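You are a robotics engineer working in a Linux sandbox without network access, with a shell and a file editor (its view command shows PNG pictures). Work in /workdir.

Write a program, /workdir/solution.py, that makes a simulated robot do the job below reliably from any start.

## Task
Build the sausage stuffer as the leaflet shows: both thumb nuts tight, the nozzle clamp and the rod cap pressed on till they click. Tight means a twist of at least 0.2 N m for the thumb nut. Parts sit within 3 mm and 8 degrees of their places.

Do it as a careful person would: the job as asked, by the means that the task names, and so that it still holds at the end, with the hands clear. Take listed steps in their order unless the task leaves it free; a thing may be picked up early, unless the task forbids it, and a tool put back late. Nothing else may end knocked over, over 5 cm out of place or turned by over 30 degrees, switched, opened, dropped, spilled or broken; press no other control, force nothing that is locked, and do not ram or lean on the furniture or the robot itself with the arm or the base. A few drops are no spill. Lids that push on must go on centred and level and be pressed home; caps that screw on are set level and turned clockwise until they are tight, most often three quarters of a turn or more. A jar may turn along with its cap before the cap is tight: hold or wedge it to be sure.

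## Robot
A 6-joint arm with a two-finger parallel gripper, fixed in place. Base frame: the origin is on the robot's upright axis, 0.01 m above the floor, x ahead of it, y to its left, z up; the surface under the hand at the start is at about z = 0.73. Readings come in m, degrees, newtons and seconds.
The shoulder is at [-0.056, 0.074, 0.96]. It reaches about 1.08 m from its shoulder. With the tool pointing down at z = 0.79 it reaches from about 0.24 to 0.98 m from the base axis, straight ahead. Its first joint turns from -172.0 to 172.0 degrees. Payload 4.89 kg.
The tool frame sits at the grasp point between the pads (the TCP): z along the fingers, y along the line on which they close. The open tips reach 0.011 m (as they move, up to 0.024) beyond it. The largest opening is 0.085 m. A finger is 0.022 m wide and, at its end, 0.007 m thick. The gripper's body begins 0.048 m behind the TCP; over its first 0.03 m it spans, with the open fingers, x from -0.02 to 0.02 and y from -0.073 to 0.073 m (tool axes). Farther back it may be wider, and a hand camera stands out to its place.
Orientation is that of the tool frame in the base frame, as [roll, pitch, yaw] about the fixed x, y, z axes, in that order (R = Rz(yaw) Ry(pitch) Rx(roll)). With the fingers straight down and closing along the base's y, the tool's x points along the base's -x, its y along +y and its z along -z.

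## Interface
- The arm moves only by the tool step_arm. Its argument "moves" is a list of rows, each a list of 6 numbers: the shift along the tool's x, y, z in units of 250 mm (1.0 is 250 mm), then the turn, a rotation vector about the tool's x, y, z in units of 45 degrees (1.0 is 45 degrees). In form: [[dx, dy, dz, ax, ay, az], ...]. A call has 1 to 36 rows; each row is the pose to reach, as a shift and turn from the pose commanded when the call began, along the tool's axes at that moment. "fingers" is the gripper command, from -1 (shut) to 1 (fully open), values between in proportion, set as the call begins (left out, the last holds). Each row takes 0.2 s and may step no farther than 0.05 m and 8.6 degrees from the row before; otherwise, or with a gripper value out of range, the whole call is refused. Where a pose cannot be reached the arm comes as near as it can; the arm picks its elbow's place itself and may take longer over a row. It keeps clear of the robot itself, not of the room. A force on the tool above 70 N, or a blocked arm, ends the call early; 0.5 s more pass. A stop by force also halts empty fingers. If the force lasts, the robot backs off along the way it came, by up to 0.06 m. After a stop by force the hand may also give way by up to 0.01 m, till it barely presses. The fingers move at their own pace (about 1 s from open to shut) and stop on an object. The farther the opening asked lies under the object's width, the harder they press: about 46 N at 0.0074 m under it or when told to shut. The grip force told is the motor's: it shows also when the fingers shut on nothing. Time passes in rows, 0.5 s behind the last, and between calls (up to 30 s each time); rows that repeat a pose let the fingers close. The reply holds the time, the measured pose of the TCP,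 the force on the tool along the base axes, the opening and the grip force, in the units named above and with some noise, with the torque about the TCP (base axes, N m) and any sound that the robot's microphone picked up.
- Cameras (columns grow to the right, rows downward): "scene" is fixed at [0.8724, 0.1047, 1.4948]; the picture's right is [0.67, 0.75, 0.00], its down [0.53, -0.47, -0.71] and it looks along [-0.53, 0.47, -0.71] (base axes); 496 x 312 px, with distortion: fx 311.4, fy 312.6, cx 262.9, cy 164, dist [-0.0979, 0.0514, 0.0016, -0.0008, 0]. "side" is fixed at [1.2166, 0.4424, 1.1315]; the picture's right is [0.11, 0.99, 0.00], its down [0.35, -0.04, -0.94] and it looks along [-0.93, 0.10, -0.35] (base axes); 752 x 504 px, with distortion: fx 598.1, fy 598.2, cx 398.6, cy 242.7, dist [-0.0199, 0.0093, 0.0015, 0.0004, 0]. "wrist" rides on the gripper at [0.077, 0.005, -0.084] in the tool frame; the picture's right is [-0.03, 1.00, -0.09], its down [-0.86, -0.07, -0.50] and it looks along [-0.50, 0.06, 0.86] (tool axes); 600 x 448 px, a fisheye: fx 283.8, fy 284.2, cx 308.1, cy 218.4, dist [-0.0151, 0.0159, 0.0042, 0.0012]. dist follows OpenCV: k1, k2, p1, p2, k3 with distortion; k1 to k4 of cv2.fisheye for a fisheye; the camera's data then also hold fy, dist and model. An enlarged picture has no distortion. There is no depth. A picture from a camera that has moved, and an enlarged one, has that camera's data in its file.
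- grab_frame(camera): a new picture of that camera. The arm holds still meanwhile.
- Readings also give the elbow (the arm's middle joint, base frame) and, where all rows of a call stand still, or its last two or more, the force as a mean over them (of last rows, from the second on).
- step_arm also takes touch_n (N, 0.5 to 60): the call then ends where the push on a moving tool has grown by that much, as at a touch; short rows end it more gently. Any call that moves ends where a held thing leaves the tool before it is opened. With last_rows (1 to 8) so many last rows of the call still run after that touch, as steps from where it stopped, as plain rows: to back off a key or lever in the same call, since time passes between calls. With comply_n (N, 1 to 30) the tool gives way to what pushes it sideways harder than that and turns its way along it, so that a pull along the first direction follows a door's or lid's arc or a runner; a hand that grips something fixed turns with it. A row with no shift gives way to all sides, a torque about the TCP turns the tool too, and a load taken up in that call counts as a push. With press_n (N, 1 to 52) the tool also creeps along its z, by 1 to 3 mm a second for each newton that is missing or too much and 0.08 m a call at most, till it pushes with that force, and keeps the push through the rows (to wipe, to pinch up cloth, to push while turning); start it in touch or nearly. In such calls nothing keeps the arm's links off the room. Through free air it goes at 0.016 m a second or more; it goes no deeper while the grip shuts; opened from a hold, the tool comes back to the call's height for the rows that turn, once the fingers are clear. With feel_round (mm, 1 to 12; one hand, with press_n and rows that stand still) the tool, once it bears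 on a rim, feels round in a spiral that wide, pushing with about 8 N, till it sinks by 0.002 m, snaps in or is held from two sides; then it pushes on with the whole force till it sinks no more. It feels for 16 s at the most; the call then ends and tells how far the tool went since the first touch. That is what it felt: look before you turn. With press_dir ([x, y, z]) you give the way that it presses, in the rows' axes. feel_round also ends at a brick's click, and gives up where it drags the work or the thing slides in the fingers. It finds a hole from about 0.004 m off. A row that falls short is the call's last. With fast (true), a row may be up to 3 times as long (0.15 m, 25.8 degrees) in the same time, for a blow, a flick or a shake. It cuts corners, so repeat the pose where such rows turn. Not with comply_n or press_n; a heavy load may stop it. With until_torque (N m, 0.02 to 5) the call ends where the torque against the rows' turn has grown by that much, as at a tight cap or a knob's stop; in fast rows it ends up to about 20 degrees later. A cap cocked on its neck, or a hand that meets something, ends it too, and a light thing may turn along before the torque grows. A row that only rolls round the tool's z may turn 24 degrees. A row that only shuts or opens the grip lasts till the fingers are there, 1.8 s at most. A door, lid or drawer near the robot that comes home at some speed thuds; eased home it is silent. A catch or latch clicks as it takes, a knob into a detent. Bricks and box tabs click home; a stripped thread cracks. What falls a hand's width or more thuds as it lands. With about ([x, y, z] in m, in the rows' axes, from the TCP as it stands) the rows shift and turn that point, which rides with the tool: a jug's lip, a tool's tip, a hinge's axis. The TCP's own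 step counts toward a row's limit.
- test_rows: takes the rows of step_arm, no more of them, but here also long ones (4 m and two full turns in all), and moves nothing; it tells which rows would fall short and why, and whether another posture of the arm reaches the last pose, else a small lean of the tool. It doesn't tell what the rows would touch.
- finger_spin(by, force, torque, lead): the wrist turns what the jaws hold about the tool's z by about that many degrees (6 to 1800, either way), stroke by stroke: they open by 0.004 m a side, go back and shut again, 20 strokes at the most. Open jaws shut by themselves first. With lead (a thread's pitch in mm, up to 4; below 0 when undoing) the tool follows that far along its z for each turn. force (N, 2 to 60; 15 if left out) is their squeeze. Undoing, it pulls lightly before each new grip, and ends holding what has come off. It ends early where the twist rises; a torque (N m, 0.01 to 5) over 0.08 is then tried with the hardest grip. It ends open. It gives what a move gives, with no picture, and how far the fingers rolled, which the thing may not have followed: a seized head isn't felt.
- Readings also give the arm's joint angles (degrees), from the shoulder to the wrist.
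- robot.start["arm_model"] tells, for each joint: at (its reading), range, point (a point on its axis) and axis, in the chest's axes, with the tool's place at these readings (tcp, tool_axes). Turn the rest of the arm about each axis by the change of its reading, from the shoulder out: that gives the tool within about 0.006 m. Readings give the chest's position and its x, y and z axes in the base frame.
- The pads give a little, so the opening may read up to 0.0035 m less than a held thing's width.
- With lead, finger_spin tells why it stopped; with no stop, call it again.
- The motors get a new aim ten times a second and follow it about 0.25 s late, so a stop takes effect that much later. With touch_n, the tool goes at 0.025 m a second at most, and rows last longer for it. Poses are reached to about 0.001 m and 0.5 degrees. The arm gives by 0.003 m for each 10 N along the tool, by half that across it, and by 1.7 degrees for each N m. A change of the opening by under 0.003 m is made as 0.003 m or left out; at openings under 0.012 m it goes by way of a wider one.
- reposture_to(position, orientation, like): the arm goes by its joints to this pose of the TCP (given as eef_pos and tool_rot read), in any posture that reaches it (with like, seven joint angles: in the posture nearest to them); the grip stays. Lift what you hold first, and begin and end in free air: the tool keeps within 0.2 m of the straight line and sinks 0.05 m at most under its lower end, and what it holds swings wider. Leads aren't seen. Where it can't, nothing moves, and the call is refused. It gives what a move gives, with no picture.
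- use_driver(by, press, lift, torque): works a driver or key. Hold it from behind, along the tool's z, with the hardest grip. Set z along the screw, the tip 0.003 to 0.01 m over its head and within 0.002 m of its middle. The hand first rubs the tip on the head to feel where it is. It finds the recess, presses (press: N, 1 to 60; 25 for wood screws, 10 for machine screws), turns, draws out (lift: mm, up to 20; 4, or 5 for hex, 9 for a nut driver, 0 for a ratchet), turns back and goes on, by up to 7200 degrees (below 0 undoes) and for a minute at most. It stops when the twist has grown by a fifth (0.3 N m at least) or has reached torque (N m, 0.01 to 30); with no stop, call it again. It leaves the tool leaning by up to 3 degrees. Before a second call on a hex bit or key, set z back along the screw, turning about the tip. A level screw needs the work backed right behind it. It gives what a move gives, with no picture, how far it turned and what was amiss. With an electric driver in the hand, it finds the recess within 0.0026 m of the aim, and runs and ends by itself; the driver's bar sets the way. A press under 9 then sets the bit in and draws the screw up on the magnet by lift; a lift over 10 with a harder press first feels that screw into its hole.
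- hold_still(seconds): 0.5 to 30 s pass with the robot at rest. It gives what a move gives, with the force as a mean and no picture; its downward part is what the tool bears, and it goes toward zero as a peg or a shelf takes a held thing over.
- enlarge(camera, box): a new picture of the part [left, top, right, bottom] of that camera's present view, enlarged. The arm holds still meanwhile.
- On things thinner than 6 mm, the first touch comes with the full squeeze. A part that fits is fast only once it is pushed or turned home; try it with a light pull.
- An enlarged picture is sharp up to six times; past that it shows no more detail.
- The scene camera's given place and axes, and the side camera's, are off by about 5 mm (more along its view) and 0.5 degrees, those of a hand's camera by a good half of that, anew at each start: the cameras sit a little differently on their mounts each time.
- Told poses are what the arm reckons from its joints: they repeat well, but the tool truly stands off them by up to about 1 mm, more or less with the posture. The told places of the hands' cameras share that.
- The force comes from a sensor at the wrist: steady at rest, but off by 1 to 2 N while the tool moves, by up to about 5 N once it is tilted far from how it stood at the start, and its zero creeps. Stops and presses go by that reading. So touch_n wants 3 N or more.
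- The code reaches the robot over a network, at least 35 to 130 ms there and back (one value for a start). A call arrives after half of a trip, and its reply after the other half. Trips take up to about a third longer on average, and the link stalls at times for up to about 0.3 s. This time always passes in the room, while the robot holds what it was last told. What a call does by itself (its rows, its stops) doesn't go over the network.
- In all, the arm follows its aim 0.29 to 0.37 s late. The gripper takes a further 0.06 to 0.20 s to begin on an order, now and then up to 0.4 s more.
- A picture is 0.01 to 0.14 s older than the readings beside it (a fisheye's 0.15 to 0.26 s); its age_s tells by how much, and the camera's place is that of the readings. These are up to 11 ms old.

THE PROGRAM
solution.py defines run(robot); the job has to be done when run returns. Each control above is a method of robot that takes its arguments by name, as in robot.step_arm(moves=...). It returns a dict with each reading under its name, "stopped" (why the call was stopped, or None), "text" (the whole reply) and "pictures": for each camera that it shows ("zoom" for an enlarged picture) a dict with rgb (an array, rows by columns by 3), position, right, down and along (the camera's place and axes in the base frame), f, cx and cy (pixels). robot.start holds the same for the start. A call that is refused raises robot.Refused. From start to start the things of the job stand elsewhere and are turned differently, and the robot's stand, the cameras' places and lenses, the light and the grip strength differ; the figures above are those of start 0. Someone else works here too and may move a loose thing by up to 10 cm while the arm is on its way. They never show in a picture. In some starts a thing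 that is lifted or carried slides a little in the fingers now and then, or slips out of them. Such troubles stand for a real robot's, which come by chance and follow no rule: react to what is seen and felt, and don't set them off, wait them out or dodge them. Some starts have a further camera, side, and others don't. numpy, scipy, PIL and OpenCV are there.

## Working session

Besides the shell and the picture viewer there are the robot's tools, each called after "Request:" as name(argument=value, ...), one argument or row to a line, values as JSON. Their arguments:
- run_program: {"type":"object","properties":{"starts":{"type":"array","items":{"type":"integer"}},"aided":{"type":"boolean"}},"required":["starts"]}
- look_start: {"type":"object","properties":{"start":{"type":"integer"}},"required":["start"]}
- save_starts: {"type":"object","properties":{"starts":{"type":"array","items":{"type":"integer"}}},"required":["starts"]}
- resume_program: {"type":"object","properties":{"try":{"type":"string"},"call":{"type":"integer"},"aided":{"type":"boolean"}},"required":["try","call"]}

Start 0 reads:
clock: 0.0
eef_pos: [0.166, 0.415, 1.0083]
tool_rot: [-180.0, 0.1, -180.0]
contact_force: [0.0, 0.0, 0.0]
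wrist_torque: [0.0, 0.0, 0.0]
gripper_width: 0.0852
grasp_force: 0.1
joint angles: [57.5, -8.5, 0.0, 117.9, 109.4, 90.1, 57.5]
elbow: [0.0201, -0.0489, 1.38]
chest position: [0.0002, 0.0001, 0.9601]
chest axes: [[1.0, 0.0, 0.0], [0.0, 1.0, 0.0], [0.0, 0.0, 1.0]]
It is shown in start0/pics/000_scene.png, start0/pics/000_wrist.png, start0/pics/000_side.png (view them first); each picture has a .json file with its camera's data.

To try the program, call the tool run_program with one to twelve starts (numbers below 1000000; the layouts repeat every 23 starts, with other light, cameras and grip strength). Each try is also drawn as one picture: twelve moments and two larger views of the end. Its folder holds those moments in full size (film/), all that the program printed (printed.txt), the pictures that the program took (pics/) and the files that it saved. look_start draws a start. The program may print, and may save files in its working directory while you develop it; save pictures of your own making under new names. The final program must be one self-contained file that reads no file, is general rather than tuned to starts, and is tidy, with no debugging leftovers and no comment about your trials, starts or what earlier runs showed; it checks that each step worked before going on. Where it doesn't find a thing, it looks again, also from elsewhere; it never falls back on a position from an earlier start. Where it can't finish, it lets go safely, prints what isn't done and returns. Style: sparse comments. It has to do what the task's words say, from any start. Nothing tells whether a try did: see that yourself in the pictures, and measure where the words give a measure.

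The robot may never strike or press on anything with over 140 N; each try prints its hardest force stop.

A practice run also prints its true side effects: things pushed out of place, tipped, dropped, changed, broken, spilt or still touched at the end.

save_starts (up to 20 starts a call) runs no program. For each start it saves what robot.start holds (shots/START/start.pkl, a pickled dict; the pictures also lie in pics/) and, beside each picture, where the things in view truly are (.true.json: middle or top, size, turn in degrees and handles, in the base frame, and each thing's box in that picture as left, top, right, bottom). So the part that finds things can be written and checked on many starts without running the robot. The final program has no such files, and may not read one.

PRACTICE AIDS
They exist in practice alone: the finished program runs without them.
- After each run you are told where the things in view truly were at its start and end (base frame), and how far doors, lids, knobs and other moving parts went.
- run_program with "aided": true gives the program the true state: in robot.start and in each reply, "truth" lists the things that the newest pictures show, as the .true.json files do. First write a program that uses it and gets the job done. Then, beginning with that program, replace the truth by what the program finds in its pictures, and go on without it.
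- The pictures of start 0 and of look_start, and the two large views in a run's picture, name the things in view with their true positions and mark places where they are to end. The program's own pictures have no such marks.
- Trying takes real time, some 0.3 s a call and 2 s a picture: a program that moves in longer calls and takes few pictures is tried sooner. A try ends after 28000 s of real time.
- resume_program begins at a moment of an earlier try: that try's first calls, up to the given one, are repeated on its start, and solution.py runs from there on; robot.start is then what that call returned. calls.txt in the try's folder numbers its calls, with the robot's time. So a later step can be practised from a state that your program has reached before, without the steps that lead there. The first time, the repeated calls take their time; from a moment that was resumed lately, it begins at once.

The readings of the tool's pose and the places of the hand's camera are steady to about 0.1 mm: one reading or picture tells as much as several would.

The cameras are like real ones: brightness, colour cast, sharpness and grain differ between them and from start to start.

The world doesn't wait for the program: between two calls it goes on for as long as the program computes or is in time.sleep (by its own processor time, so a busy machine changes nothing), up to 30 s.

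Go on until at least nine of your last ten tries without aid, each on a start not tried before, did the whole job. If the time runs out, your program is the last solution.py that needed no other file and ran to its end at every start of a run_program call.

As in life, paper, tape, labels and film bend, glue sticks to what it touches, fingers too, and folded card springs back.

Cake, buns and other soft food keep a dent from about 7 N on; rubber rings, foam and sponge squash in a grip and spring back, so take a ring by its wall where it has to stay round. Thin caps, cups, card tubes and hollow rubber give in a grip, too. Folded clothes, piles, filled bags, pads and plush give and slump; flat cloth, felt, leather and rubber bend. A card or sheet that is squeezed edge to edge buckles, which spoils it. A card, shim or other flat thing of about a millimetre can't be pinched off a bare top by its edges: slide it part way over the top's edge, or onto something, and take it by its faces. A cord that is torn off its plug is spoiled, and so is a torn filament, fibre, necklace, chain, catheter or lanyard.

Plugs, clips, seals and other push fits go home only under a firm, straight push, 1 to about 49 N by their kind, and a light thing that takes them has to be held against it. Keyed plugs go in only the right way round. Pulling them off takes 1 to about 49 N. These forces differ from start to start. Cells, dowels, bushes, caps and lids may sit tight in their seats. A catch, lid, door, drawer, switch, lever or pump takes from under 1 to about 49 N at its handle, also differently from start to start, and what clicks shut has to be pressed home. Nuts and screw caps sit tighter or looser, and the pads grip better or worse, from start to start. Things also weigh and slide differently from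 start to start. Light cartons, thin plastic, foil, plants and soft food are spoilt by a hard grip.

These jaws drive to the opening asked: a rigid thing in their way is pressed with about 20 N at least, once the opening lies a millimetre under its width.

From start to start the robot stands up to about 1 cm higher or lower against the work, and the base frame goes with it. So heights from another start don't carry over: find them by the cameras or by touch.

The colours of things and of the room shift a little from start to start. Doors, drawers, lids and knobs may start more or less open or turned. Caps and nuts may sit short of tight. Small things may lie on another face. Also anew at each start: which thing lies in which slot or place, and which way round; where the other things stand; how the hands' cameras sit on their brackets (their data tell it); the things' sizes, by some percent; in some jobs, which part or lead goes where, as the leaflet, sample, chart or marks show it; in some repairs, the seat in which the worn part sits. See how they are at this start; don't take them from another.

```bash
cd /workdir; ls -laR . | head -50; cat start0/pics/*.json; nproc; free -g; python3 -c "import sys; print(sys.version)"; pip list 2>/dev/null
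```

```text
.:
total 16
drwxr-xr-x  4 agent agent 4096 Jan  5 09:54 .
drwxr-xr-x 22 root  root  4096 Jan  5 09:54 ..
drwxr-xr-x  2 agent agent 4096 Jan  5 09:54 pics
drwxr-xr-x  3 agent agent 4096 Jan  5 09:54 start0

./pics:
total 8
drwxr-xr-x 2 agent agent 4096 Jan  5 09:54 .
drwxr-xr-x 4 agent agent 4096 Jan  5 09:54 ..

./start0:
total 12
drwxr-xr-x 3 agent agent 4096 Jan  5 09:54 .
drwxr-xr-x 4 agent agent 4096 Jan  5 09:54 ..
drwxr-xr-x 2 agent agent 4096 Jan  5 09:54 pics

./start0/pics:
total 1192
drwxr-xr-x 2 agent agent   4096 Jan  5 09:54 .
drwxr-xr-x 3 agent agent   4096 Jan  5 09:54 ..
-rw-r--r-- 1 agent agent    276 Jan  1  1970 000_scene.json
-rw-r--r-- 1 agent agent 258142 Jan  1  1970 000_scene.png
-rw-r--r-- 1 agent agent    275 Jan  1  1970 000_side.json
-rw-r--r-- 1 agent agent 531950 Jan  1  1970 000_side.png
-rw-r--r-- 1 agent agent    273 Jan  1  1970 000_wrist.json
-rw-r--r-- 1 agent agent 401584 Jan  1  1970 000_wrist.png
{"position": [0.8724, 0.1047, 1.4948], "right": [0.6654, 0.7465, 0.0], "down": [0.5285, -0.4712, -0.7061], "along": [-0.5271, 0.4699, -0.7081], "f": 311.4, "cx": 262.9, "cy": 164.0, "fy": 312.6, "dist": [-0.0979, 0.0514, 0.0016, -0.0008, 0], "model": "radial", "age_s": 0.064}{"position": [1.2166, 0.4424, 1.1315], "right": [0.1115, 0.9938, 0.0], "down": [0.3493, -0.0392, -0.9362], "along": [-0.9303, 0.1044, -0.3515], "f": 598.1, "cx": 398.6, "cy": 242.7, "fy": 598.2, "dist": [-0.0199, 0.0093, 0.0015, 0.0004, 0], "model": "radial", "age_s": 0.096}{"position": [0.0879, 0.4206, 1.0906], "right": [0.0339, 0.9956, 0.0874], "down": [0.8618, -0.0734, 0.5018], "along": [0.506, 0.0583, -0.8605], "f": 283.8, "cx": 308.1, "cy": 218.4, "fy": 284.2, "dist": [-0.0151, 0.0159, 0.0042, 0.0012], "model": "fisheye", "age_s": 0.214}2
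               total        used        free      shared  buff/cache   available
Mem:               3           0           3           0           0           3
Swap:              0           0           0
3.13.15 (main, Aug  5 2026, 12:25:43) [GCC 15.3.0]
```

View /workdir/start0/pics/000_scene.png

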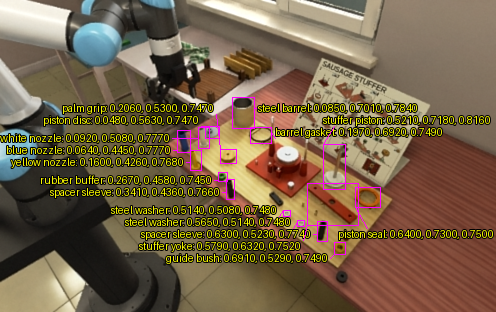

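View /workdir/start0/pics/000_wrist.png

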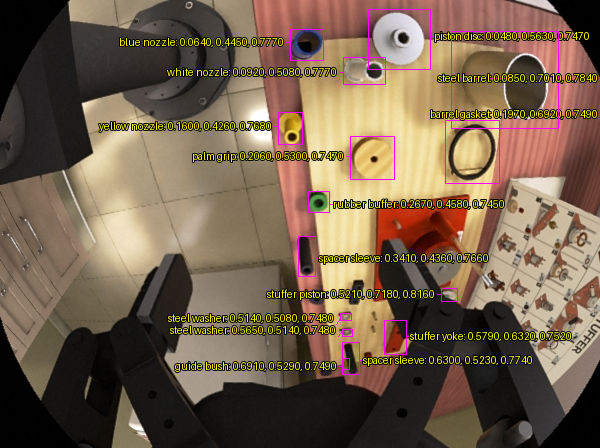

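View /workdir/start0/pics/000_side.png

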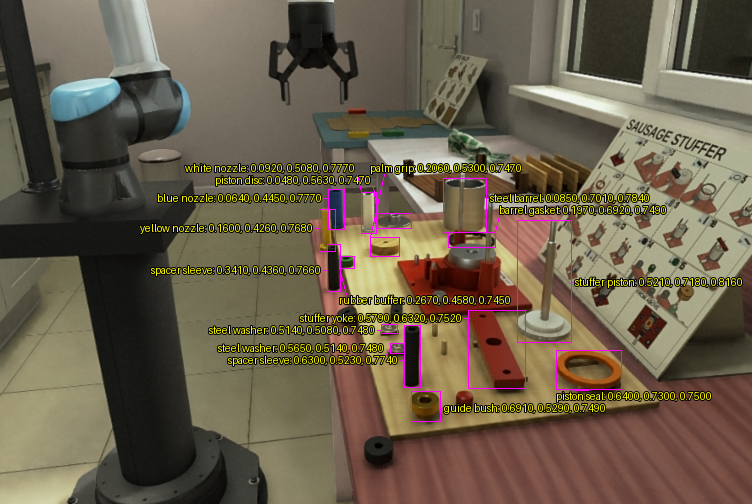

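Request:
save_starts(
  starts=[0,1,2,3,4,5,6,7],
)

```text
shots/0: start.pkl, pics/000_scene.true.json, pics/000_wrist.true.json, pics/000_side.true.json
shots/1: start.pkl, pics/000_scene.true.json, pics/000_wrist.true.json, pics/000_side.true.json
shots/2: start.pkl, pics/000_scene.true.json, pics/000_wrist.true.json, pics/000_side.true.json
shots/3: start.pkl, pics/000_scene.true.json, pics/000_wrist.true.json, pics/000_side.true.json
shots/4: start.pkl, pics/000_scene.true.json, pics/000_wrist.true.json, pics/000_side.true.json
shots/5: start.pkl, pics/000_scene.true.json, pics/000_wrist.true.json, pics/000_side.true.json
shots/6: start.pkl, pics/000_scene.true.json, pics/000_wrist.true.json, pics/000_side.true.json
shots/7: start.pkl, pics/000_scene.true.json, pics/000_wrist.true.json, pics/000_side.true.json
```

```bash
cd /workdir; python3 -c "
import numpy, scipy, cv2, PIL
print(numpy.__version__, scipy.__version__, cv2.__version__, PIL.__version__)
import importlib
for m in ['matplotlib','sklearn','torch','numba','skimage']:
    try: importlib.import_module(m); print(m,'ok')
    except Exception as e: print(m,'no')
"; which gcc g++ cc; df -h . 
```

```text
2.3.5 1.16.1 4.12.0 12.3.0
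matplotlib no
sklearn no
torch no
numba no
skimage no
Filesystem      Size  Used Avail Use% Mounted on
/dev/vda        252G  1.4G   80G   2% /which: no gcc in (/usr/local/sbin:/usr/local/bin:/usr/sbin:/usr/bin:/sbin:/bin)
which: no g++ in (/usr/local/sbin:/usr/local/bin:/usr/sbin:/usr/bin:/sbin:/bin)
which: no cc in (/usr/local/sbin:/usr/local/bin:/usr/sbin:/usr/bin:/sbin:/bin)
```

```bash
cd /workdir; ls -R shots/0; python3 -c "
import json,pickle
for c in ['scene','wrist','side']:
    d=json.load(open(f'shots/0/pics/000_{c}.true.json'))
    print(c, type(d))
    if isinstance(d,dict):
        for k,v in d.items():
            if isinstance(v,list):
                print(k)
                for x in v: print('  ',x)
            else: print(k,v)
    else:
        for x in d: print('  ',x)
s=pickle.load(open('shots/0/start.pkl','rb'))
for k,v in s.items():
    if k!='pictures': print(k,v)
print({k:list(v.keys()) for k,v in s['pictures'].items()})
"
```

```text
shots/0:
pics
start.pkl

shots/0/pics:
000_scene.json
000_scene.png
000_scene.true.json
000_side.json
000_side.png
000_side.true.json
000_wrist.json
000_wrist.png
000_wrist.true.json
scene <class 'dict'>
time_s 0.0
things
   {'name': 'barrel gasket', 'centre': [0.197, 0.692, 0.749], 'size': [0.087, 0.087, 0.006], 'yaw': 5.0, 'tilt': 0, 'foot_top_z': [0.746, 0.752], 'box': [250, 127, 271, 143]}
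   {'name': 'stuffer piston', 'centre': [0.521, 0.718, 0.816], 'size': [0.071, 0.071, 0.155], 'yaw': 50.0, 'tilt': 0, 'foot_top_z': [0.739, 0.894], 'box': [323, 144, 345, 189]}
   {'name': 'piston seal', 'centre': [0.64, 0.73, 0.75], 'size': [0.073, 0.073, 0.008], 'yaw': 5.0, 'tilt': 0, 'foot_top_z': [0.746, 0.754], 'box': [355, 187, 380, 207]}
   {'name': 'piston disc', 'centre': [0.048, 0.563, 0.747], 'size': [0.069, 0.069, 0.017], 'yaw': -92.0, 'tilt': 0, 'foot_top_z': [0.739, 0.756], 'box': [205, 126, 219, 138]}
   {'name': 'steel barrel', 'centre': [0.085, 0.701, 0.784], 'size': [0.081, 0.081, 0.09], 'yaw': -52.0, 'tilt': 0, 'foot_top_z': [0.739, 0.829], 'box': [232, 97, 254, 128]}
   {'name': 'spacer sleeve', 'centre': [0.63, 0.523, 0.774], 'size': [0.018, 0.018, 0.071], 'yaw': 62.0, 'tilt': 0, 'foot_top_z': [0.739, 0.81], 'box': [317, 221, 327, 241]}
   {'name': 'spacer sleeve', 'centre': [0.341, 0.436, 0.766], 'size': [0.018, 0.018, 0.071], 'yaw': -27.0, 'tilt': 0, 'foot_top_z': [0.73, 0.801], 'box': [226, 179, 234, 199]}
   {'name': 'stuffer yoke', 'centre': [0.579, 0.632, 0.752], 'size': [0.167, 0.034, 0.011], 'yaw': 178.0, 'tilt': 0, 'foot_top_z': [0.746, 0.758], 'box': [307, 183, 358, 225]}
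   {'name': 'guide bush', 'centre': [0.691, 0.529, 0.749], 'size': [0.03, 0.03, 0.02], 'yaw': 176.0, 'tilt': 0, 'foot_top_z': [0.739, 0.759], 'box': [334, 242, 345, 254]}
   {'name': 'steel washer', 'centre': [0.514, 0.508, 0.748], 'size': [0.021, 0.021, 0.003], 'yaw': 5.0, 'tilt': 0, 'foot_top_z': [0.746, 0.749], 'box': [283, 210, 290, 216]}
   {'name': 'steel washer', 'centre': [0.565, 0.514, 0.748], 'size': [0.021, 0.021, 0.003], 'yaw': -168.0, 'tilt': 0, 'foot_top_z': [0.746, 0.749], 'box': [297, 220, 304, 226]}
   {'name': 'rubber buffer', 'centre': [0.267, 0.458, 0.745], 'size': [0.027, 0.027, 0.013], 'yaw': 6.0, 'tilt': 0, 'foot_top_z': [0.739, 0.752], 'box': [218, 172, 227, 181]}
   {'name': 'palm grip', 'centre': [0.206, 0.53, 0.747], 'size': [0.053, 0.053, 0.017], 'yaw': 137.0, 'tilt': 0, 'foot_top_z': [0.739, 0.756], 'box': [220, 149, 236, 163]}
   {'name': 'white nozzle', 'centre': [0.092, 0.508, 0.777], 'size': [0.03, 0.03, 0.076], 'yaw': 75.0, 'tilt': 0, 'foot_top_z': [0.739, 0.815], 'box': [198, 127, 209, 148]}
   {'name': 'yellow nozzle', 'centre': [0.16, 0.426, 0.768], 'size': [0.03, 0.03, 0.076], 'yaw': -14.0, 'tilt': 0, 'foot_top_z': [0.73, 0.806], 'box': [190, 150, 201, 170]}
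   {'name': 'blue nozzle', 'centre': [0.064, 0.445, 0.777], 'size': [0.03, 0.03, 0.076], 'yaw': -3.0, 'tilt': 0, 'foot_top_z': [0.739, 0.815], 'box': [177, 130, 190, 152]}
wrist <class 'dict'>
time_s 0.0
things
   {'name': 'barrel gasket', 'centre': [0.197, 0.692, 0.749], 'size': [0.087, 0.087, 0.006], 'yaw': 5.0, 'tilt': 0, 'foot_top_z': [0.746, 0.752], 'box': [445, 120, 499, 183]}
   {'name': 'stuffer piston', 'centre': [0.521, 0.718, 0.816], 'size': [0.071, 0.071, 0.155], 'yaw': 50.0, 'tilt': 0, 'foot_top_z': [0.739, 0.894], 'box': [441, 288, 457, 301]}
   {'name': 'piston seal', 'centre': [0.64, 0.73, 0.75], 'size': [0.073, 0.073, 0.008], 'yaw': 5.0, 'tilt': 0, 'foot_top_z': [0.746, 0.754]}
   {'name': 'piston disc', 'centre': [0.048, 0.563, 0.747], 'size': [0.069, 0.069, 0.017], 'yaw': -92.0, 'tilt': 0, 'foot_top_z': [0.739, 0.756], 'box': [368, 9, 430, 69]}
   {'name': 'steel barrel', 'centre': [0.085, 0.701, 0.784], 'size': [0.081, 0.081, 0.09], 'yaw': -52.0, 'tilt': 0, 'foot_top_z': [0.739, 0.829], 'box': [451, 31, 558, 128]}
   {'name': 'spacer sleeve', 'centre': [0.63, 0.523, 0.774], 'size': [0.018, 0.018, 0.071], 'yaw': 62.0, 'tilt': 0, 'foot_top_z': [0.739, 0.81], 'box': [342, 342, 359, 374]}
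   {'name': 'spacer sleeve', 'centre': [0.341, 0.436, 0.766], 'size': [0.018, 0.018, 0.071], 'yaw': -27.0, 'tilt': 0, 'foot_top_z': [0.73, 0.801], 'box': [298, 236, 315, 276]}
   {'name': 'stuffer yoke', 'centre': [0.579, 0.632, 0.752], 'size': [0.167, 0.034, 0.011], 'yaw': 178.0, 'tilt': 0, 'foot_top_z': [0.746, 0.758], 'box': [384, 320, 406, 354]}
   {'name': 'guide bush', 'centre': [0.691, 0.529, 0.749], 'size': [0.03, 0.03, 0.02], 'yaw': 176.0, 'tilt': 0, 'foot_top_z': [0.739, 0.759], 'box': [343, 358, 349, 369]}
   {'name': 'steel washer', 'centre': [0.514, 0.508, 0.748], 'size': [0.021, 0.021, 0.003], 'yaw': 5.0, 'tilt': 0, 'foot_top_z': [0.746, 0.749], 'box': [340, 313, 351, 320]}
   {'name': 'steel washer', 'centre': [0.565, 0.514, 0.748], 'size': [0.021, 0.021, 0.003], 'yaw': -168.0, 'tilt': 0, 'foot_top_z': [0.746, 0.749], 'box': [342, 329, 352, 336]}
   {'name': 'rubber buffer', 'centre': [0.267, 0.458, 0.745], 'size': [0.027, 0.027, 0.013], 'yaw': 6.0, 'tilt': 0, 'foot_top_z': [0.739, 0.752], 'box': [308, 191, 329, 212]}
   {'name': 'palm grip', 'centre': [0.206, 0.53, 0.747], 'size': [0.053, 0.053, 0.017], 'yaw': 137.0, 'tilt': 0, 'foot_top_z': [0.739, 0.756], 'box': [350, 136, 394, 179]}
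   {'name': 'white nozzle', 'centre': [0.092, 0.508, 0.777], 'size': [0.03, 0.03, 0.076], 'yaw': 75.0, 'tilt': 0, 'foot_top_z': [0.739, 0.815], 'box': [343, 57, 385, 84]}
   {'name': 'yellow nozzle', 'centre': [0.16, 0.426, 0.768], 'size': [0.03, 0.03, 0.076], 'yaw': -14.0, 'tilt': 0, 'foot_top_z': [0.73, 0.806], 'box': [278, 112, 302, 144]}
   {'name': 'blue nozzle', 'centre': [0.064, 0.445, 0.777], 'size': [0.03, 0.03, 0.076], 'yaw': -3.0, 'tilt': 0, 'foot_top_z': [0.739, 0.815], 'box': [290, 29, 323, 60]}
side <class 'dict'>
time_s 0.0
things
   {'name': 'barrel gasket', 'centre': [0.197, 0.692, 0.749], 'size': [0.087, 0.087, 0.006], 'yaw': 5.0, 'tilt': 0, 'foot_top_z': [0.746, 0.752], 'box': [448, 232, 495, 247]}
   {'name': 'stuffer piston', 'centre': [0.521, 0.718, 0.816], 'size': [0.071, 0.071, 0.155], 'yaw': 50.0, 'tilt': 0, 'foot_top_z': [0.739, 0.894], 'box': [517, 220, 571, 342]}
   {'name': 'piston seal', 'centre': [0.64, 0.73, 0.75], 'size': [0.073, 0.073, 0.008], 'yaw': 5.0, 'tilt': 0, 'foot_top_z': [0.746, 0.754], 'box': [556, 350, 621, 389]}
   {'name': 'piston disc', 'centre': [0.048, 0.563, 0.747], 'size': [0.069, 0.069, 0.017], 'yaw': -92.0, 'tilt': 0, 'foot_top_z': [0.739, 0.756], 'box': [377, 213, 411, 228]}
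   {'name': 'steel barrel', 'centre': [0.085, 0.701, 0.784], 'size': [0.081, 0.081, 0.09], 'yaw': -52.0, 'tilt': 0, 'foot_top_z': [0.739, 0.829], 'box': [443, 178, 486, 232]}
   {'name': 'spacer sleeve', 'centre': [0.63, 0.523, 0.774], 'size': [0.018, 0.018, 0.071], 'yaw': 62.0, 'tilt': 0, 'foot_top_z': [0.739, 0.81], 'box': [404, 325, 420, 387]}
   {'name': 'spacer sleeve', 'centre': [0.341, 0.436, 0.766], 'size': [0.018, 0.018, 0.071], 'yaw': -27.0, 'tilt': 0, 'foot_top_z': [0.73, 0.801], 'box': [327, 244, 340, 291]}
   {'name': 'stuffer yoke', 'centre': [0.579, 0.632, 0.752], 'size': [0.167, 0.034, 0.011], 'yaw': 178.0, 'tilt': 0, 'foot_top_z': [0.746, 0.758], 'box': [468, 310, 525, 388]}
   {'name': 'guide bush', 'centre': [0.691, 0.529, 0.749], 'size': [0.03, 0.03, 0.02], 'yaw': 176.0, 'tilt': 0, 'foot_top_z': [0.739, 0.759], 'box': [411, 391, 440, 421]}
   {'name': 'steel washer', 'centre': [0.514, 0.508, 0.748], 'size': [0.021, 0.021, 0.003], 'yaw': 5.0, 'tilt': 0, 'foot_top_z': [0.746, 0.749], 'box': [381, 324, 397, 333]}
   {'name': 'steel washer', 'centre': [0.565, 0.514, 0.748], 'size': [0.021, 0.021, 0.003], 'yaw': -168.0, 'tilt': 0, 'foot_top_z': [0.746, 0.749], 'box': [390, 343, 404, 353]}
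   {'name': 'rubber buffer', 'centre': [0.267, 0.458, 0.745], 'size': [0.027, 0.027, 0.013], 'yaw': 6.0, 'tilt': 0, 'foot_top_z': [0.739, 0.752], 'box': [339, 256, 354, 268]}
   {'name': 'palm grip', 'centre': [0.206, 0.53, 0.747], 'size': [0.053, 0.053, 0.017], 'yaw': 137.0, 'tilt': 0, 'foot_top_z': [0.739, 0.756], 'box': [370, 237, 399, 256]}
   {'name': 'white nozzle', 'centre': [0.092, 0.508, 0.777], 'size': [0.03, 0.03, 0.076], 'yaw': 75.0, 'tilt': 0, 'foot_top_z': [0.739, 0.815], 'box': [361, 192, 376, 233]}
   {'name': 'yellow nozzle', 'centre': [0.16, 0.426, 0.768], 'size': [0.03, 0.03, 0.076], 'yaw': -14.0, 'tilt': 0, 'foot_top_z': [0.73, 0.806], 'box': [319, 209, 335, 251]}
   {'name': 'blue nozzle', 'centre': [0.064, 0.445, 0.777], 'size': [0.03, 0.03, 0.076], 'yaw': -3.0, 'tilt': 0, 'foot_top_z': [0.739, 0.815], 'box': [328, 189, 344, 229]}
stopped None
text clock: 0.0
eef_pos: [0.166, 0.415, 1.0083]
tool_rot: [-180.0, 0.1, -180.0]
contact_force: [0.0, 0.0, 0.0]
wrist_torque: [0.0, 0.0, 0.0]
gripper_width: 0.0852
grasp_force: 0.1
joint angles: [57.5, -8.5, 0.0, 117.9, 109.4, 90.1, 57.5]
elbow: [0.0201, -0.0489, 1.38]
chest position: [0.0002, 0.0001, 0.9601]
chest axes: [[1.0, 0.0, 0.0], [0.0, 1.0, 0.0], [0.0, 0.0, 1.0]]
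clock 0.0
eef_pos [0.166, 0.415, 1.0083]
tool_rot [-180.0, 0.1, -180.0]
contact_force [0.0, 0.0, 0.0]
wrist_torque [0.0, 0.0, 0.0]
gripper_width 0.0852
grasp_force 0.1
joint angles [57.5, -8.5, 0.0, 117.9, 109.4, 90.1, 57.5]
elbow [0.0201, -0.0489, 1.38]
chest position [0.0002, 0.0001, 0.9601]
chest axes [[1.0, 0.0, 0.0], [0.0, 1.0, 0.0], [0.0, 0.0, 1.0]]
arm_model {'at': [57.47, -8.51, 0.0, 117.87, 109.36, 90.06, 57.52], 'range': [[-170.0, 170.0], [-95.0, 112.0], [0.0, 0.0], [2.0, 164.0], [-66.0, 273.0], [-170.0, 170.0], [-175.0, 175.0]], 'point': [[0.06, 0.0, 0.0], [-0.0564, 0.0742, 0.0], [-0.0564, 0.0742, 0.0], [0.0203, -0.0492, 0.4203], [0.2191, 0.2626, 0.2904], [0.1121, 0.3309, 0.2904], [0.1659, 0.4151, 0.1904]], 'axis': [[0.0, 0.0, 1.0], [-0.8432, 0.5377, 0.0], [0.0, 0.0, 0.0], [-0.8432, 0.5377, 0.0], [0.8432, -0.5377, 0.0], [-0.5377, -0.8432, 0.0], [0.0009, -0.0006, -1.0]], 'slides': [False, False, False, False, False, False, False], 'tcp': [0.166, 0.415, 0.0483], 'tool_axes': [[-1.0, 0.0009, -0.0009], [0.0009, 1.0, -0.0006], [0.0009, -0.0006, -1.0]]}
{'scene': ['position', 'right', 'down', 'along', 'f', 'cx', 'cy', 'fy', 'dist', 'model', 'age_s', 'rgb'], 'wrist': ['position', 'right', 'down', 'along', 'f', 'cx', 'cy', 'fy', 'dist', 'model', 'age_s', 'rgb'], 'side': ['position', 'right', 'down', 'along', 'f', 'cx', 'cy', 'fy', 'dist', 'model', 'age_s', 'rgb']}
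```

```bash
cd /workdir; mkdir -p v; python3 -c "
import cv2,numpy as np,glob,json
for s in range(8):
    for c in ['scene','wrist','side']:
        im=cv2.imread(f'shots/{s}/pics/000_{c}.png'); d=json.load(open(f'shots/{s}/pics/000_{c}.json'))
        print(s,c,im.shape,d['position'],d['along'],d['f'],d.get('model'))
for c in ['scene','wrist','side']:
    ims=[cv2.resize(cv2.imread(f'shots/{s}/pics/000_{c}.png'),(660,440),interpolation=cv2.INTER_CUBIC) for s in range(8)]
    ims.append(ims[0]*0)
    cv2.imwrite(f'v/all_{c}.png',np.vstack([np.hstack(ims[i*3:i*3+3]) for i in range(3)]))
"
```

```text
0 scene (312, 496, 3) [0.8724, 0.1047, 1.4948] [-0.5271, 0.4699, -0.7081] 311.4 radial
0 wrist (448, 600, 3) [0.0879, 0.4206, 1.0906] [0.506, 0.0583, -0.8605] 283.8 fisheye
0 side (504, 752, 3) [1.2166, 0.4424, 1.1315] [-0.9303, 0.1044, -0.3515] 598.1 radial
1 scene (312, 496, 3) [1.1579, -0.061, 1.4269] [-0.6299, 0.4977, -0.5963] 349.0 radial
1 wrist (448, 600, 3) [0.5249, 0.0684, 1.1018] [0.4439, 0.009, -0.896] 259.7 fisheye
1 side (504, 752, 3) [1.3998, 0.4549, 1.2139] [-0.9064, -0.0791, -0.415] 636.6 radial
2 scene (312, 496, 3) [1.0057, 0.1472, 1.5751] [-0.5634, 0.293, -0.7725] 303.9 radial
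2 wrist (448, 600, 3) [0.2186, 0.3354, 1.1401] [0.4306, 0.0076, -0.9025] 273.5 fisheye
2 side (504, 752, 3) [1.3139, -0.4247, 1.2482] [-0.6504, 0.6997, -0.2956] 700.0 radial
3 scene (312, 496, 3) [1.1923, 0.2246, 1.4314] [-0.7279, 0.2496, -0.6387] 275.2 radial
3 wrist (448, 600, 3) [0.2894, 0.3605, 1.1944] [0.4491, -0.0252, -0.8931] 264.8 fisheye
3 side (504, 752, 3) [-0.0175, -0.219, 1.2111] [0.5604, 0.7648, -0.3178] 604.9 radial
4 scene (312, 496, 3) [1.0866, 0.3362, 1.4474] [-0.7114, 0.2258, -0.6655] 306.3 radial
4 wrist (448, 600, 3) [0.3252, 0.4311, 1.1313] [0.3736, 0.0482, -0.9263] 285.2 fisheye
4 side (504, 752, 3) [-0.3699, 0.2996, 1.1513] [0.8883, 0.3156, -0.3335] 596.8 radial
5 scene (312, 496, 3) [1.2887, 0.2199, 1.8896] [-0.5614, 0.1998, -0.803] 372.8 radial
5 wrist (448, 600, 3) [0.2263, 0.36, 1.1241] [0.4666, 0.0657, -0.882] 267.1 fisheye
5 side (504, 752, 3) [1.3473, 0.2627, 1.2405] [-0.8567, 0.2146, -0.469] 555.8 radial
6 scene (312, 496, 3) [1.1973, 0.1794, 1.4333] [-0.7415, 0.2904, -0.6048] 345.4 radial
6 wrist (448, 600, 3) [-0.0382, 0.4924, 1.1328] [0.4962, 0.0349, -0.8675] 285.6 fisheye
6 side (504, 752, 3) [-0.3534, 0.1647, 1.248] [0.8587, 0.2844, -0.4263] 664.2 radial
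7 scene (312, 496, 3) [1.1131, 0.1007, 1.5718] [-0.5183, 0.4035, -0.754] 286.4 radial
7 wrist (448, 600, 3) [0.1073, 0.4941, 1.1331] [0.4745, -0.0492, -0.8789] 291.1 fisheye
7 side (504, 752, 3) [1.3287, 0.8035, 1.2509] [-0.7502, -0.439, -0.4944] 559.3 radial
```

View /workdir/v/all_side.png

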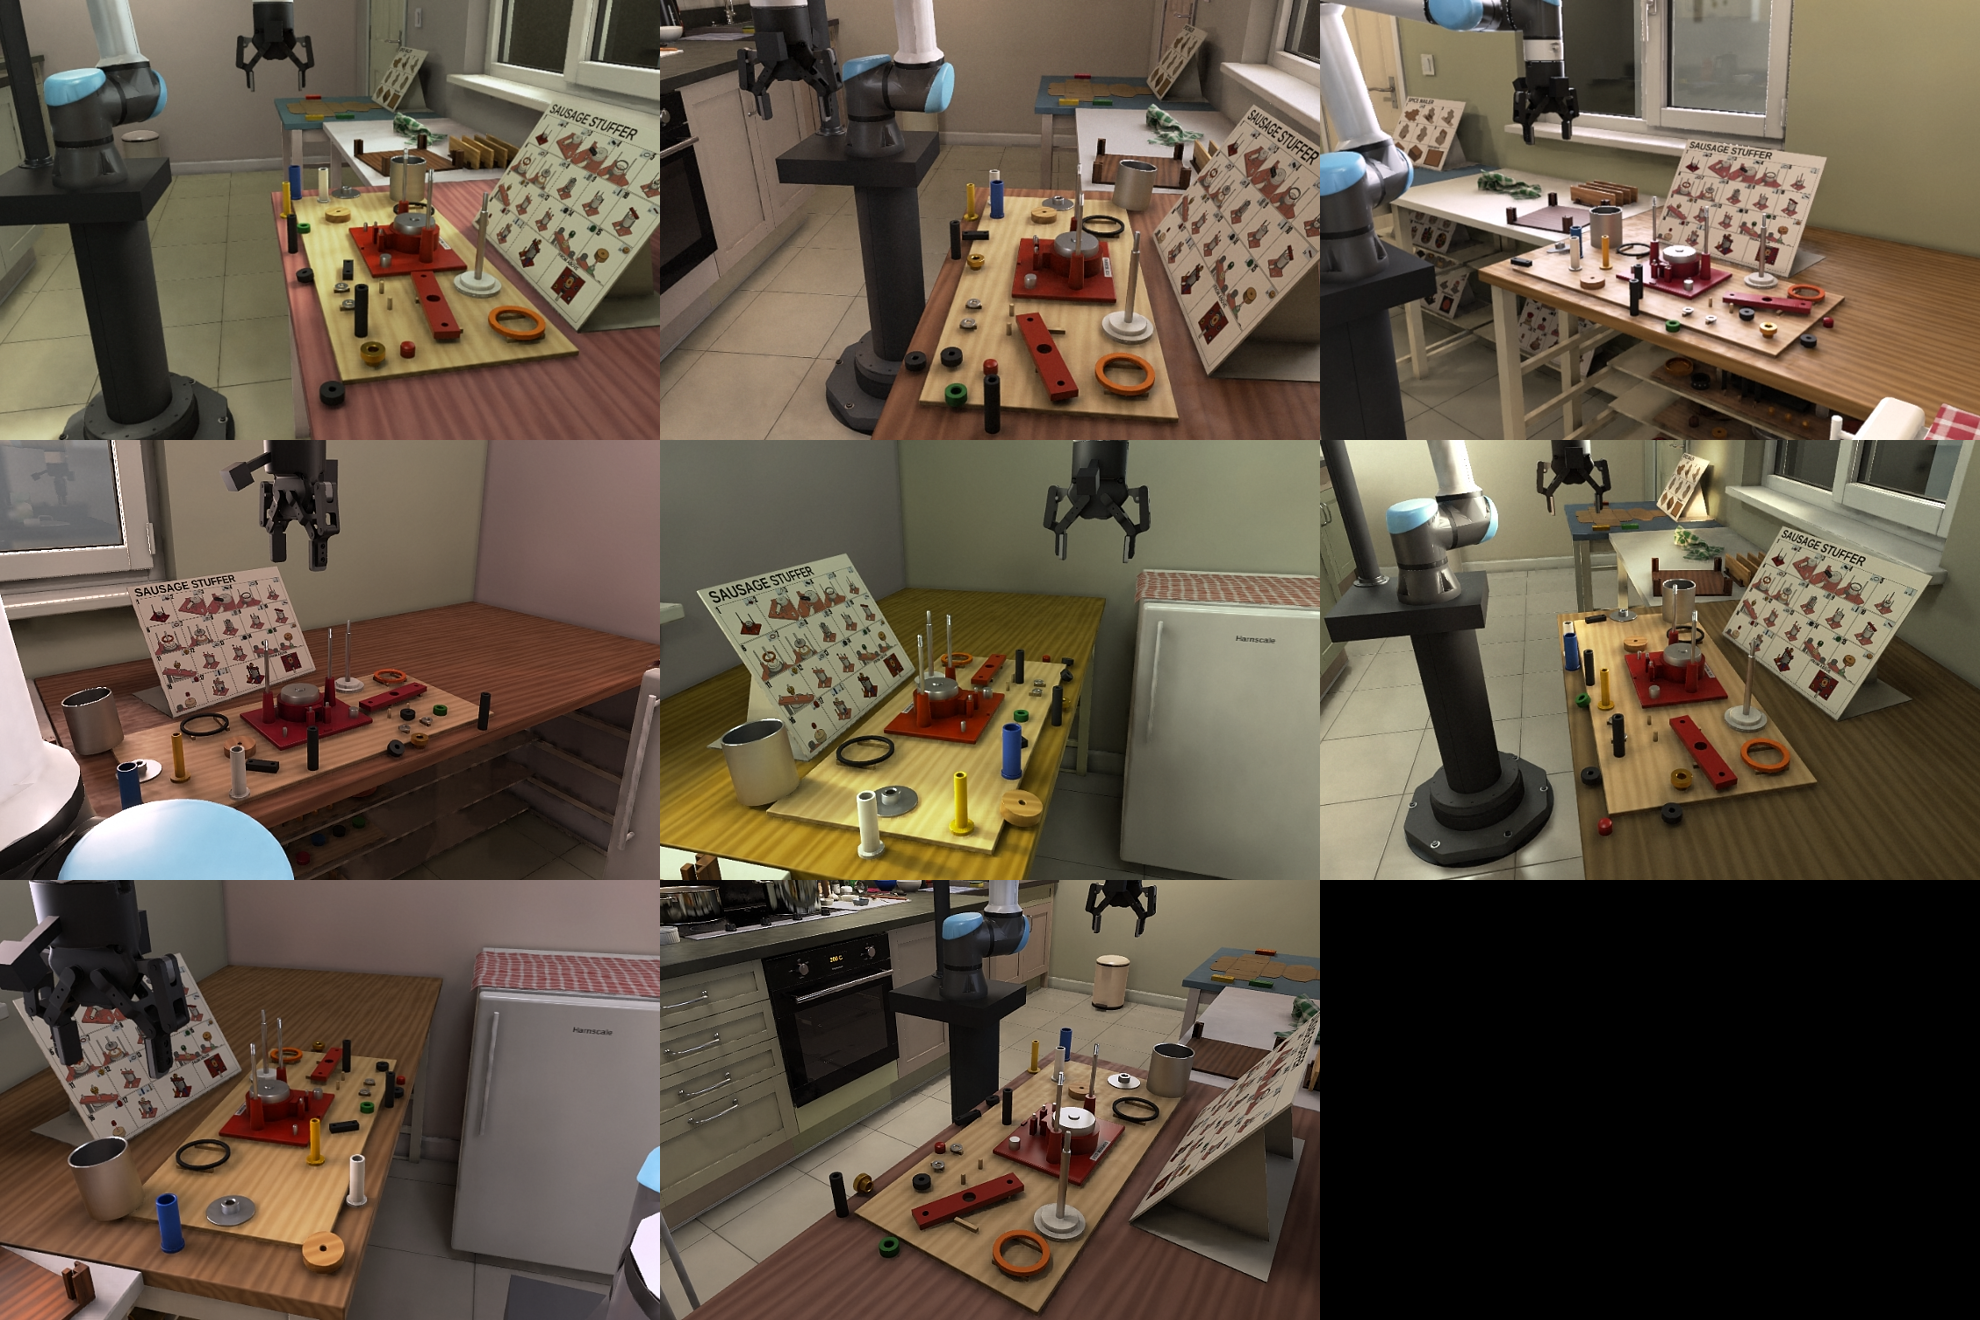

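```bash
cd /workdir; cat > solution.py <<'EOF'
import numpy as np, time
def run(robot):
    print([m for m in dir(robot) if not m.startswith('_')])
    r=robot.enlarge(camera='scene', box=[295,50,435,180])
    print(r['text']); print({k:(v if k!='rgb' else v.shape) for k,v in r['pictures']['zoom'].items()})
    r=robot.enlarge(camera='scene', box=[300,55,370,120])
    print({k:(v if k!='rgb' else v.shape) for k,v in r['pictures']['zoom'].items()})
    r=robot.enlarge(camera='scene', box=[245,115,335,205])
    r=robot.enlarge(camera='side', box=[390,180,540,330])
    print({k:(v if k!='rgb' else v.shape) for k,v in r['pictures']['zoom'].items()})
    r=robot.enlarge(camera='side', box=[320,290,540,480])
    r=robot.enlarge(camera='wrist', box=[280,0,560,200])
    print({k:(v if k!='rgb' else v.shape) for k,v in r['pictures']['zoom'].items()})
    print(r.keys())
    print(r.get('truth'))
EOF
```

```text
(no output)
```

Request:
run_program(
  starts=[0],
  aided=true,
)

```text
start 0: the program ran to its end; ended at 0 s after 6 calls; force stops 0; side effects: none; picture: runs/002_start0/film.png
truly, at the start (base frame, m): barrel gasket middle [0.197, 0.692, 0.749], turned 5.0 degrees; stuffer piston middle [0.521, 0.718, 0.816], turned 50.0 degrees; piston seal middle [0.64, 0.73, 0.75], turned 5.0 degrees; piston disc middle [0.048, 0.563, 0.747], turned -92.0 degrees; steel barrel middle [0.085, 0.701, 0.784], turned -52.0 degrees; spacer sleeve middle [0.63, 0.523, 0.774], turned 62.0 degrees; spacer sleeve middle [0.341, 0.436, 0.766], turned -27.0 degrees; stuffer yoke middle [0.579, 0.632, 0.752], turned 178.0 degrees; guide bush middle [0.691, 0.529, 0.749], turned 176.0 degrees; steel washer middle [0.514, 0.508, 0.748], turned 5.0 degrees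; steel washer middle [0.565, 0.514, 0.748], turned -168.0 degrees; rubber buffer middle [0.267, 0.458, 0.745], turned 6.0 degrees; palm grip middle [0.206, 0.53, 0.747], turned 137.0 degrees; white nozzle middle [0.092, 0.508, 0.777], turned 75.0 degrees; yellow nozzle middle [0.16, 0.426, 0.768], turned -14.0 degrees; blue nozzle middle [0.064, 0.445, 0.777], turned -3.0 degrees
truly, at the end (base frame, m): barrel gasket middle [0.197, 0.692, 0.749], turned 5.0 degrees; stuffer piston middle [0.521, 0.718, 0.816], turned 50.0 degrees; piston seal middle [0.64, 0.73, 0.75], turned 5.0 degrees; piston disc middle [0.048, 0.563, 0.747], turned -92.0 degrees; steel barrel middle [0.085, 0.701, 0.784], turned -52.0 degrees; spacer sleeve middle [0.63, 0.523, 0.774], turned 62.0 degrees; spacer sleeve middle [0.341, 0.436, 0.766], turned -27.0 degrees; stuffer yoke middle [0.579, 0.632, 0.752], turned 178.0 degrees; guide bush middle [0.691, 0.529, 0.749], turned 176.0 degrees; steel washer middle [0.514, 0.508, 0.748], turned 5.0 degrees; steel washer middle [0.565, 0.514, 0.748], turned -168.0 degrees; rubber buffer middle [0.267, 0.458, 0.745], turned 6.0 degrees; palm grip middle [0.206, 0.53, 0.747], turned 137.0 degrees; white nozzle middle [0.092, 0.508, 0.777], turned 75.0 degrees; yellow nozzle middle [0.16, 0.426, 0.768], turned -14.0 degrees; blue nozzle middle [0.064, 0.445, 0.777], turned -3.0 degrees
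ray([ 0.5059,  0.0583, -0.8606]), 'f': 264.3, 'cx': 33.0, 'cy': 566.6, 'age_s': 0.229, 'rgb': (600, 600, 3)}
dict_keys(['stopped', 'text', '0.93 times; it has an f, cx and cy of its own', 'truth', 'pictures'])
[{'name': 'barrel gasket', 'centre': [0.197, 0.692, 0.749], 'size': [0.087, 0.087, 0.006], 'yaw': 5.0, 'tilt': 0, 'foot_top_z': [0.746, 0.752]}, {'name': 'stuffer piston', 'centre': [0.521, 0.718, 0.816], 'size': [0.071, 0.071, 0.155], 'yaw': 50.0, 'tilt': 0, 'foot_top_z': [0.739, 0.894]}, {'name': 'piston seal', 'centre': [0.64, 0.73, 0.75], 'size': [0.073, 0.073, 0.008], 'yaw': 5.0, 'tilt': 0, 'foot_top_z': [0.746, 0.754]}, {'name': 'piston disc', 'centre': [0.048, 0.563, 0.747], 'size': [0.069, 0.069, 0.017], 'yaw': -92.0, 'tilt': 0, 'foot_top_z': [0.739, 0.756]}, {'name': 'steel barrel', 'centre': [0.085, 0.701, 0.784], 'size': [0.081, 0.081, 0.09], 'yaw': -52.0, 'tilt': 0, 'foot_top_z': [0.739, 0.829]}, {'name': 'spacer sleeve', 'centre': [0.63, 0.523, 0.774], 'size': [0.018, 0.018, 0.071], 'yaw': 62.0, 'tilt': 0, 'foot_top_z': [0.739, 0.81]}, {'name': 'spacer sleeve', 'centre': [0.341, 0.436, 0.766], 'size': [0.018, 0.018, 0.071], 'yaw': -27.0, 'tilt': 0, 'foot_top_z': [0.73, 0.801]}, {'name': 'stuffer yoke', 'centre': [0.579, 0.632, 0.752], 'size': [0.167, 0.034, 0.011], 'yaw': 178.0, 'tilt': 0, 'foot_top_z': [0.746, 0.758]}, {'name': 'guide bush', 'centre': [0.691, 0.529, 0.749], 'size': [0.03, 0.03, 0.02], 'yaw': 176.0, 'tilt': 0, 'foot_top_z': [0.739, 0.759]}, {'name': 'steel washer', 'centre': [0.514, 0.508, 0.748], 'size': [0.021, 0.021, 0.003], 'yaw': 5.0, 'tilt': 0, 'foot_top_z': [0.746, 0.749]}, {'name': 'steel washer', 'centre': [0.565, 0.514, 0.748], 'size': [0.021, 0.021, 0.003], 'yaw': -168.0, 'tilt': 0, 'foot_top_z': [0.746, 0.749]}, {'name': 'rubber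 buffer', 'centre': [0.267, 0.458, 0.745], 'size': [0.027, 0.027, 0.013], 'yaw': 6.0, 'tilt': 0, 'foot_top_z': [0.739, 0.752]}, {'name': 'palm grip', 'centre': [0.206, 0.53, 0.747], 'size': [0.053, 0.053, 0.017], 'yaw': 137.0, 'tilt': 0, 'foot_top_z': [0.739, 0.756]}, {'name': 'white nozzle', 'centre': [0.092, 0.508, 0.777], 'size': [0.03, 0.03, 0.076], 'yaw': 75.0, 'tilt': 0, 'foot_top_z': [0.739, 0.815]}, {'name': 'yellow nozzle', 'centre': [0.16, 0.426, 0.768], 'size': [0.03, 0.03, 0.076], 'yaw': -14.0, 'tilt': 0, 'foot_top_z': [0.73, 0.806]}, {'name': 'blue nozzle', 'centre': [0.064, 0.445, 0.777], 'size': [0.03, 0.03, 0.076], 'yaw': -3.0, 'tilt': 0, 'foot_top_z': [0.739, 0.815]}]
```

```bash
cd /workdir; ls -R runs/002_start0; cut -c1-600 runs/002_start0/printed.txt; cat runs/002_start0/calls.txt
```

```text
runs/002_start0:
calls.txt
film
film.png
pics
printed.txt
solution.py

runs/002_start0/film:
00_0s.png
01_0s.png
02_0s.png
03_0s.png
04_0s.png
05_0s.png
06_0s.png
07_0s.png
08_0s.png
09_0s.png
10_0s.png
11_0s.png

runs/002_start0/pics:
000_scene.json
000_scene.png
000_side.json
000_side.png
000_wrist.json
000_wrist.png
001_zoom.json
001_zoom.png
002_zoom.json
002_zoom.png
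003_zoom.json
003_zoom.png
004_zoom.json
004_zoom.png
005_zoom.json
005_zoom.png
006_zoom.json
006_zoom.png
['Refused', 'start']
2.32 times; it has an f, cx and cy of its own
{'position': array([0.8724, 0.1047, 1.4948]), 'right': array([0.6654, 0.7465, 0.    ]), 'down': array([ 0.5285, -0.4712, -0.7061]), 'along': array([-0.5271,  0.4699, -0.7081]), 'f': 722.0, 'cx': 3.3, 'cy': 273.8, 'age_s': 0.114, 'rgb': (312, 496, 3)}
{'position': array([0.8724, 0.1047, 1.4948]), 'right': array([0.6654, 0.7465, 0.    ]), 'down': array([ 0.5285, -0.4712, -0.7061]), 'along': array([-0.5271,  0.4699, -0.7081]), 'f': 1443.0, 'cx': -92.5, 'cy': 515.6, 'age_s': 0.127, 'rgb': (312, 496, 3)}
{'position': array([1.2166, 0.4424, 1.1315]), 'right': array([0.1115, 0.9938, 0.    ]), 'down': array([ 0.3493, -0.0392, -0.9362]), 'along': array([-0.9303,  0.1044, -0.3515]), 'f': 2005.9, 'cx': 153.0, 'cy': 210.8, 'age_s': 0.108, 'rgb': (503, 752, 3)}
{'position': array([0.0879, 0.4205, 1.0906]), 'right': array([0.0339, 0.9956, 0.0874]), 'down': array([ 0.8619, -0.0734,  0.5017]), 'along': array([ 0.5059,  0.0583, -0.8606]), 'f': 264.3, 'cx': 33.0, 'cy': 566.6, 'age_s': 0.229, 'rgb': (600, 600, 3)}
dict_keys(['stopped', 'text', '0.93 times; it has an f, cx and cy of its own', 'truth', 'pictures'])
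[{'name': 'barrel gasket', 'centre': [0.197, 0.692, 0.749], 'size': [0.087, 0.087, 0.006], 'yaw': 5.0, 'tilt': 0, 'foot_top_z': [0.746, 0.752]}, {'name': 'stuffer piston', 'centre': [0.521, 0.718, 0.816], 'size': [0.071, 0.071, 0.155], 'yaw': 50.0, 'tilt': 0, 'foot_top_z': [0.739, 0.894]}, {'name': 'piston seal', 'centre': [0.64, 0.73, 0.75], 'size': [0.073, 0.073, 0.008], 'yaw': 5.0, 'tilt': 0, 'foot_top_z': [0.746, 0.754]}, {'name': 'piston disc', 'centre': [0.048, 0.563, 0.747], 'size': [0.069, 0.069, 0.017], 'yaw': -92.0, 'tilt': 0, 'foot_top_z': [0.739, 0.756]}, {'name': 'steel barrel', '
1 0.1 s enlarge
2 0.1 s enlarge
3 0.2 s enlarge
4 0.3 s enlarge
5 0.4 s enlarge
6 0.5 s enlarge
```

View /workdir/runs/002_start0/film.png

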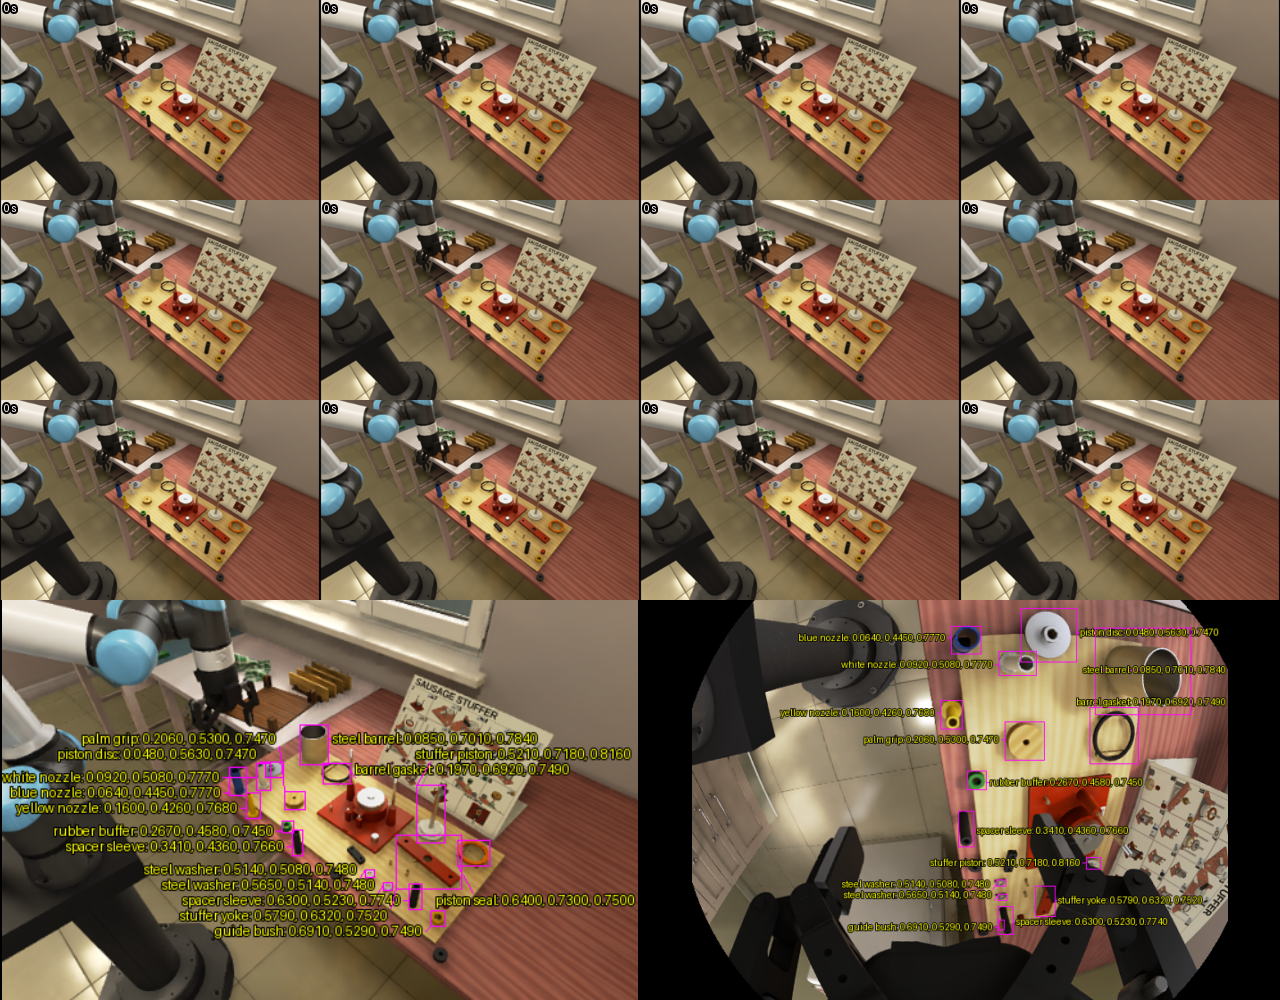

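```bash
cd /workdir; cat > mont.py <<'EOF'
import sys,cv2,numpy as np
def mont(files,out,cols=3,h=None,scale=1.0,label=True):
    ims=[cv2.imread(f) if isinstance(f,str) else f for f in files]
    if h: ims=[cv2.resize(i,(int(i.shape[1]*h/i.shape[0]),h),interpolation=cv2.INTER_CUBIC if h>i.shape[0] else cv2.INTER_AREA) for i in ims]
    H=max(i.shape[0] for i in ims);W=max(i.shape[1] for i in ims)
    rows=(len(ims)+cols-1)//cols
    M=np.zeros((rows*H,cols*W,3),np.uint8)
    for k,i in enumerate(ims):
        i=i.copy()
        if label and isinstance(files[k],str): cv2.putText(i,files[k].split('/')[-1][:-4],(3,14),0,0.5,(0,255,255),1)
        M[k//cols*H:k//cols*H+i.shape[0],k%cols*W:k%cols*W+i.shape[1]]=i
    cv2.imwrite(out,M)
if __name__=='__main__':
    mont(sys.argv[4:],sys.argv[1],int(sys.argv[2]),int(sys.argv[3]) or None)
EOF
python3 mont.py v/a.png 2 560 runs/002_start0/pics/00[1-6]_zoom.png
```

```text
(no output)
```

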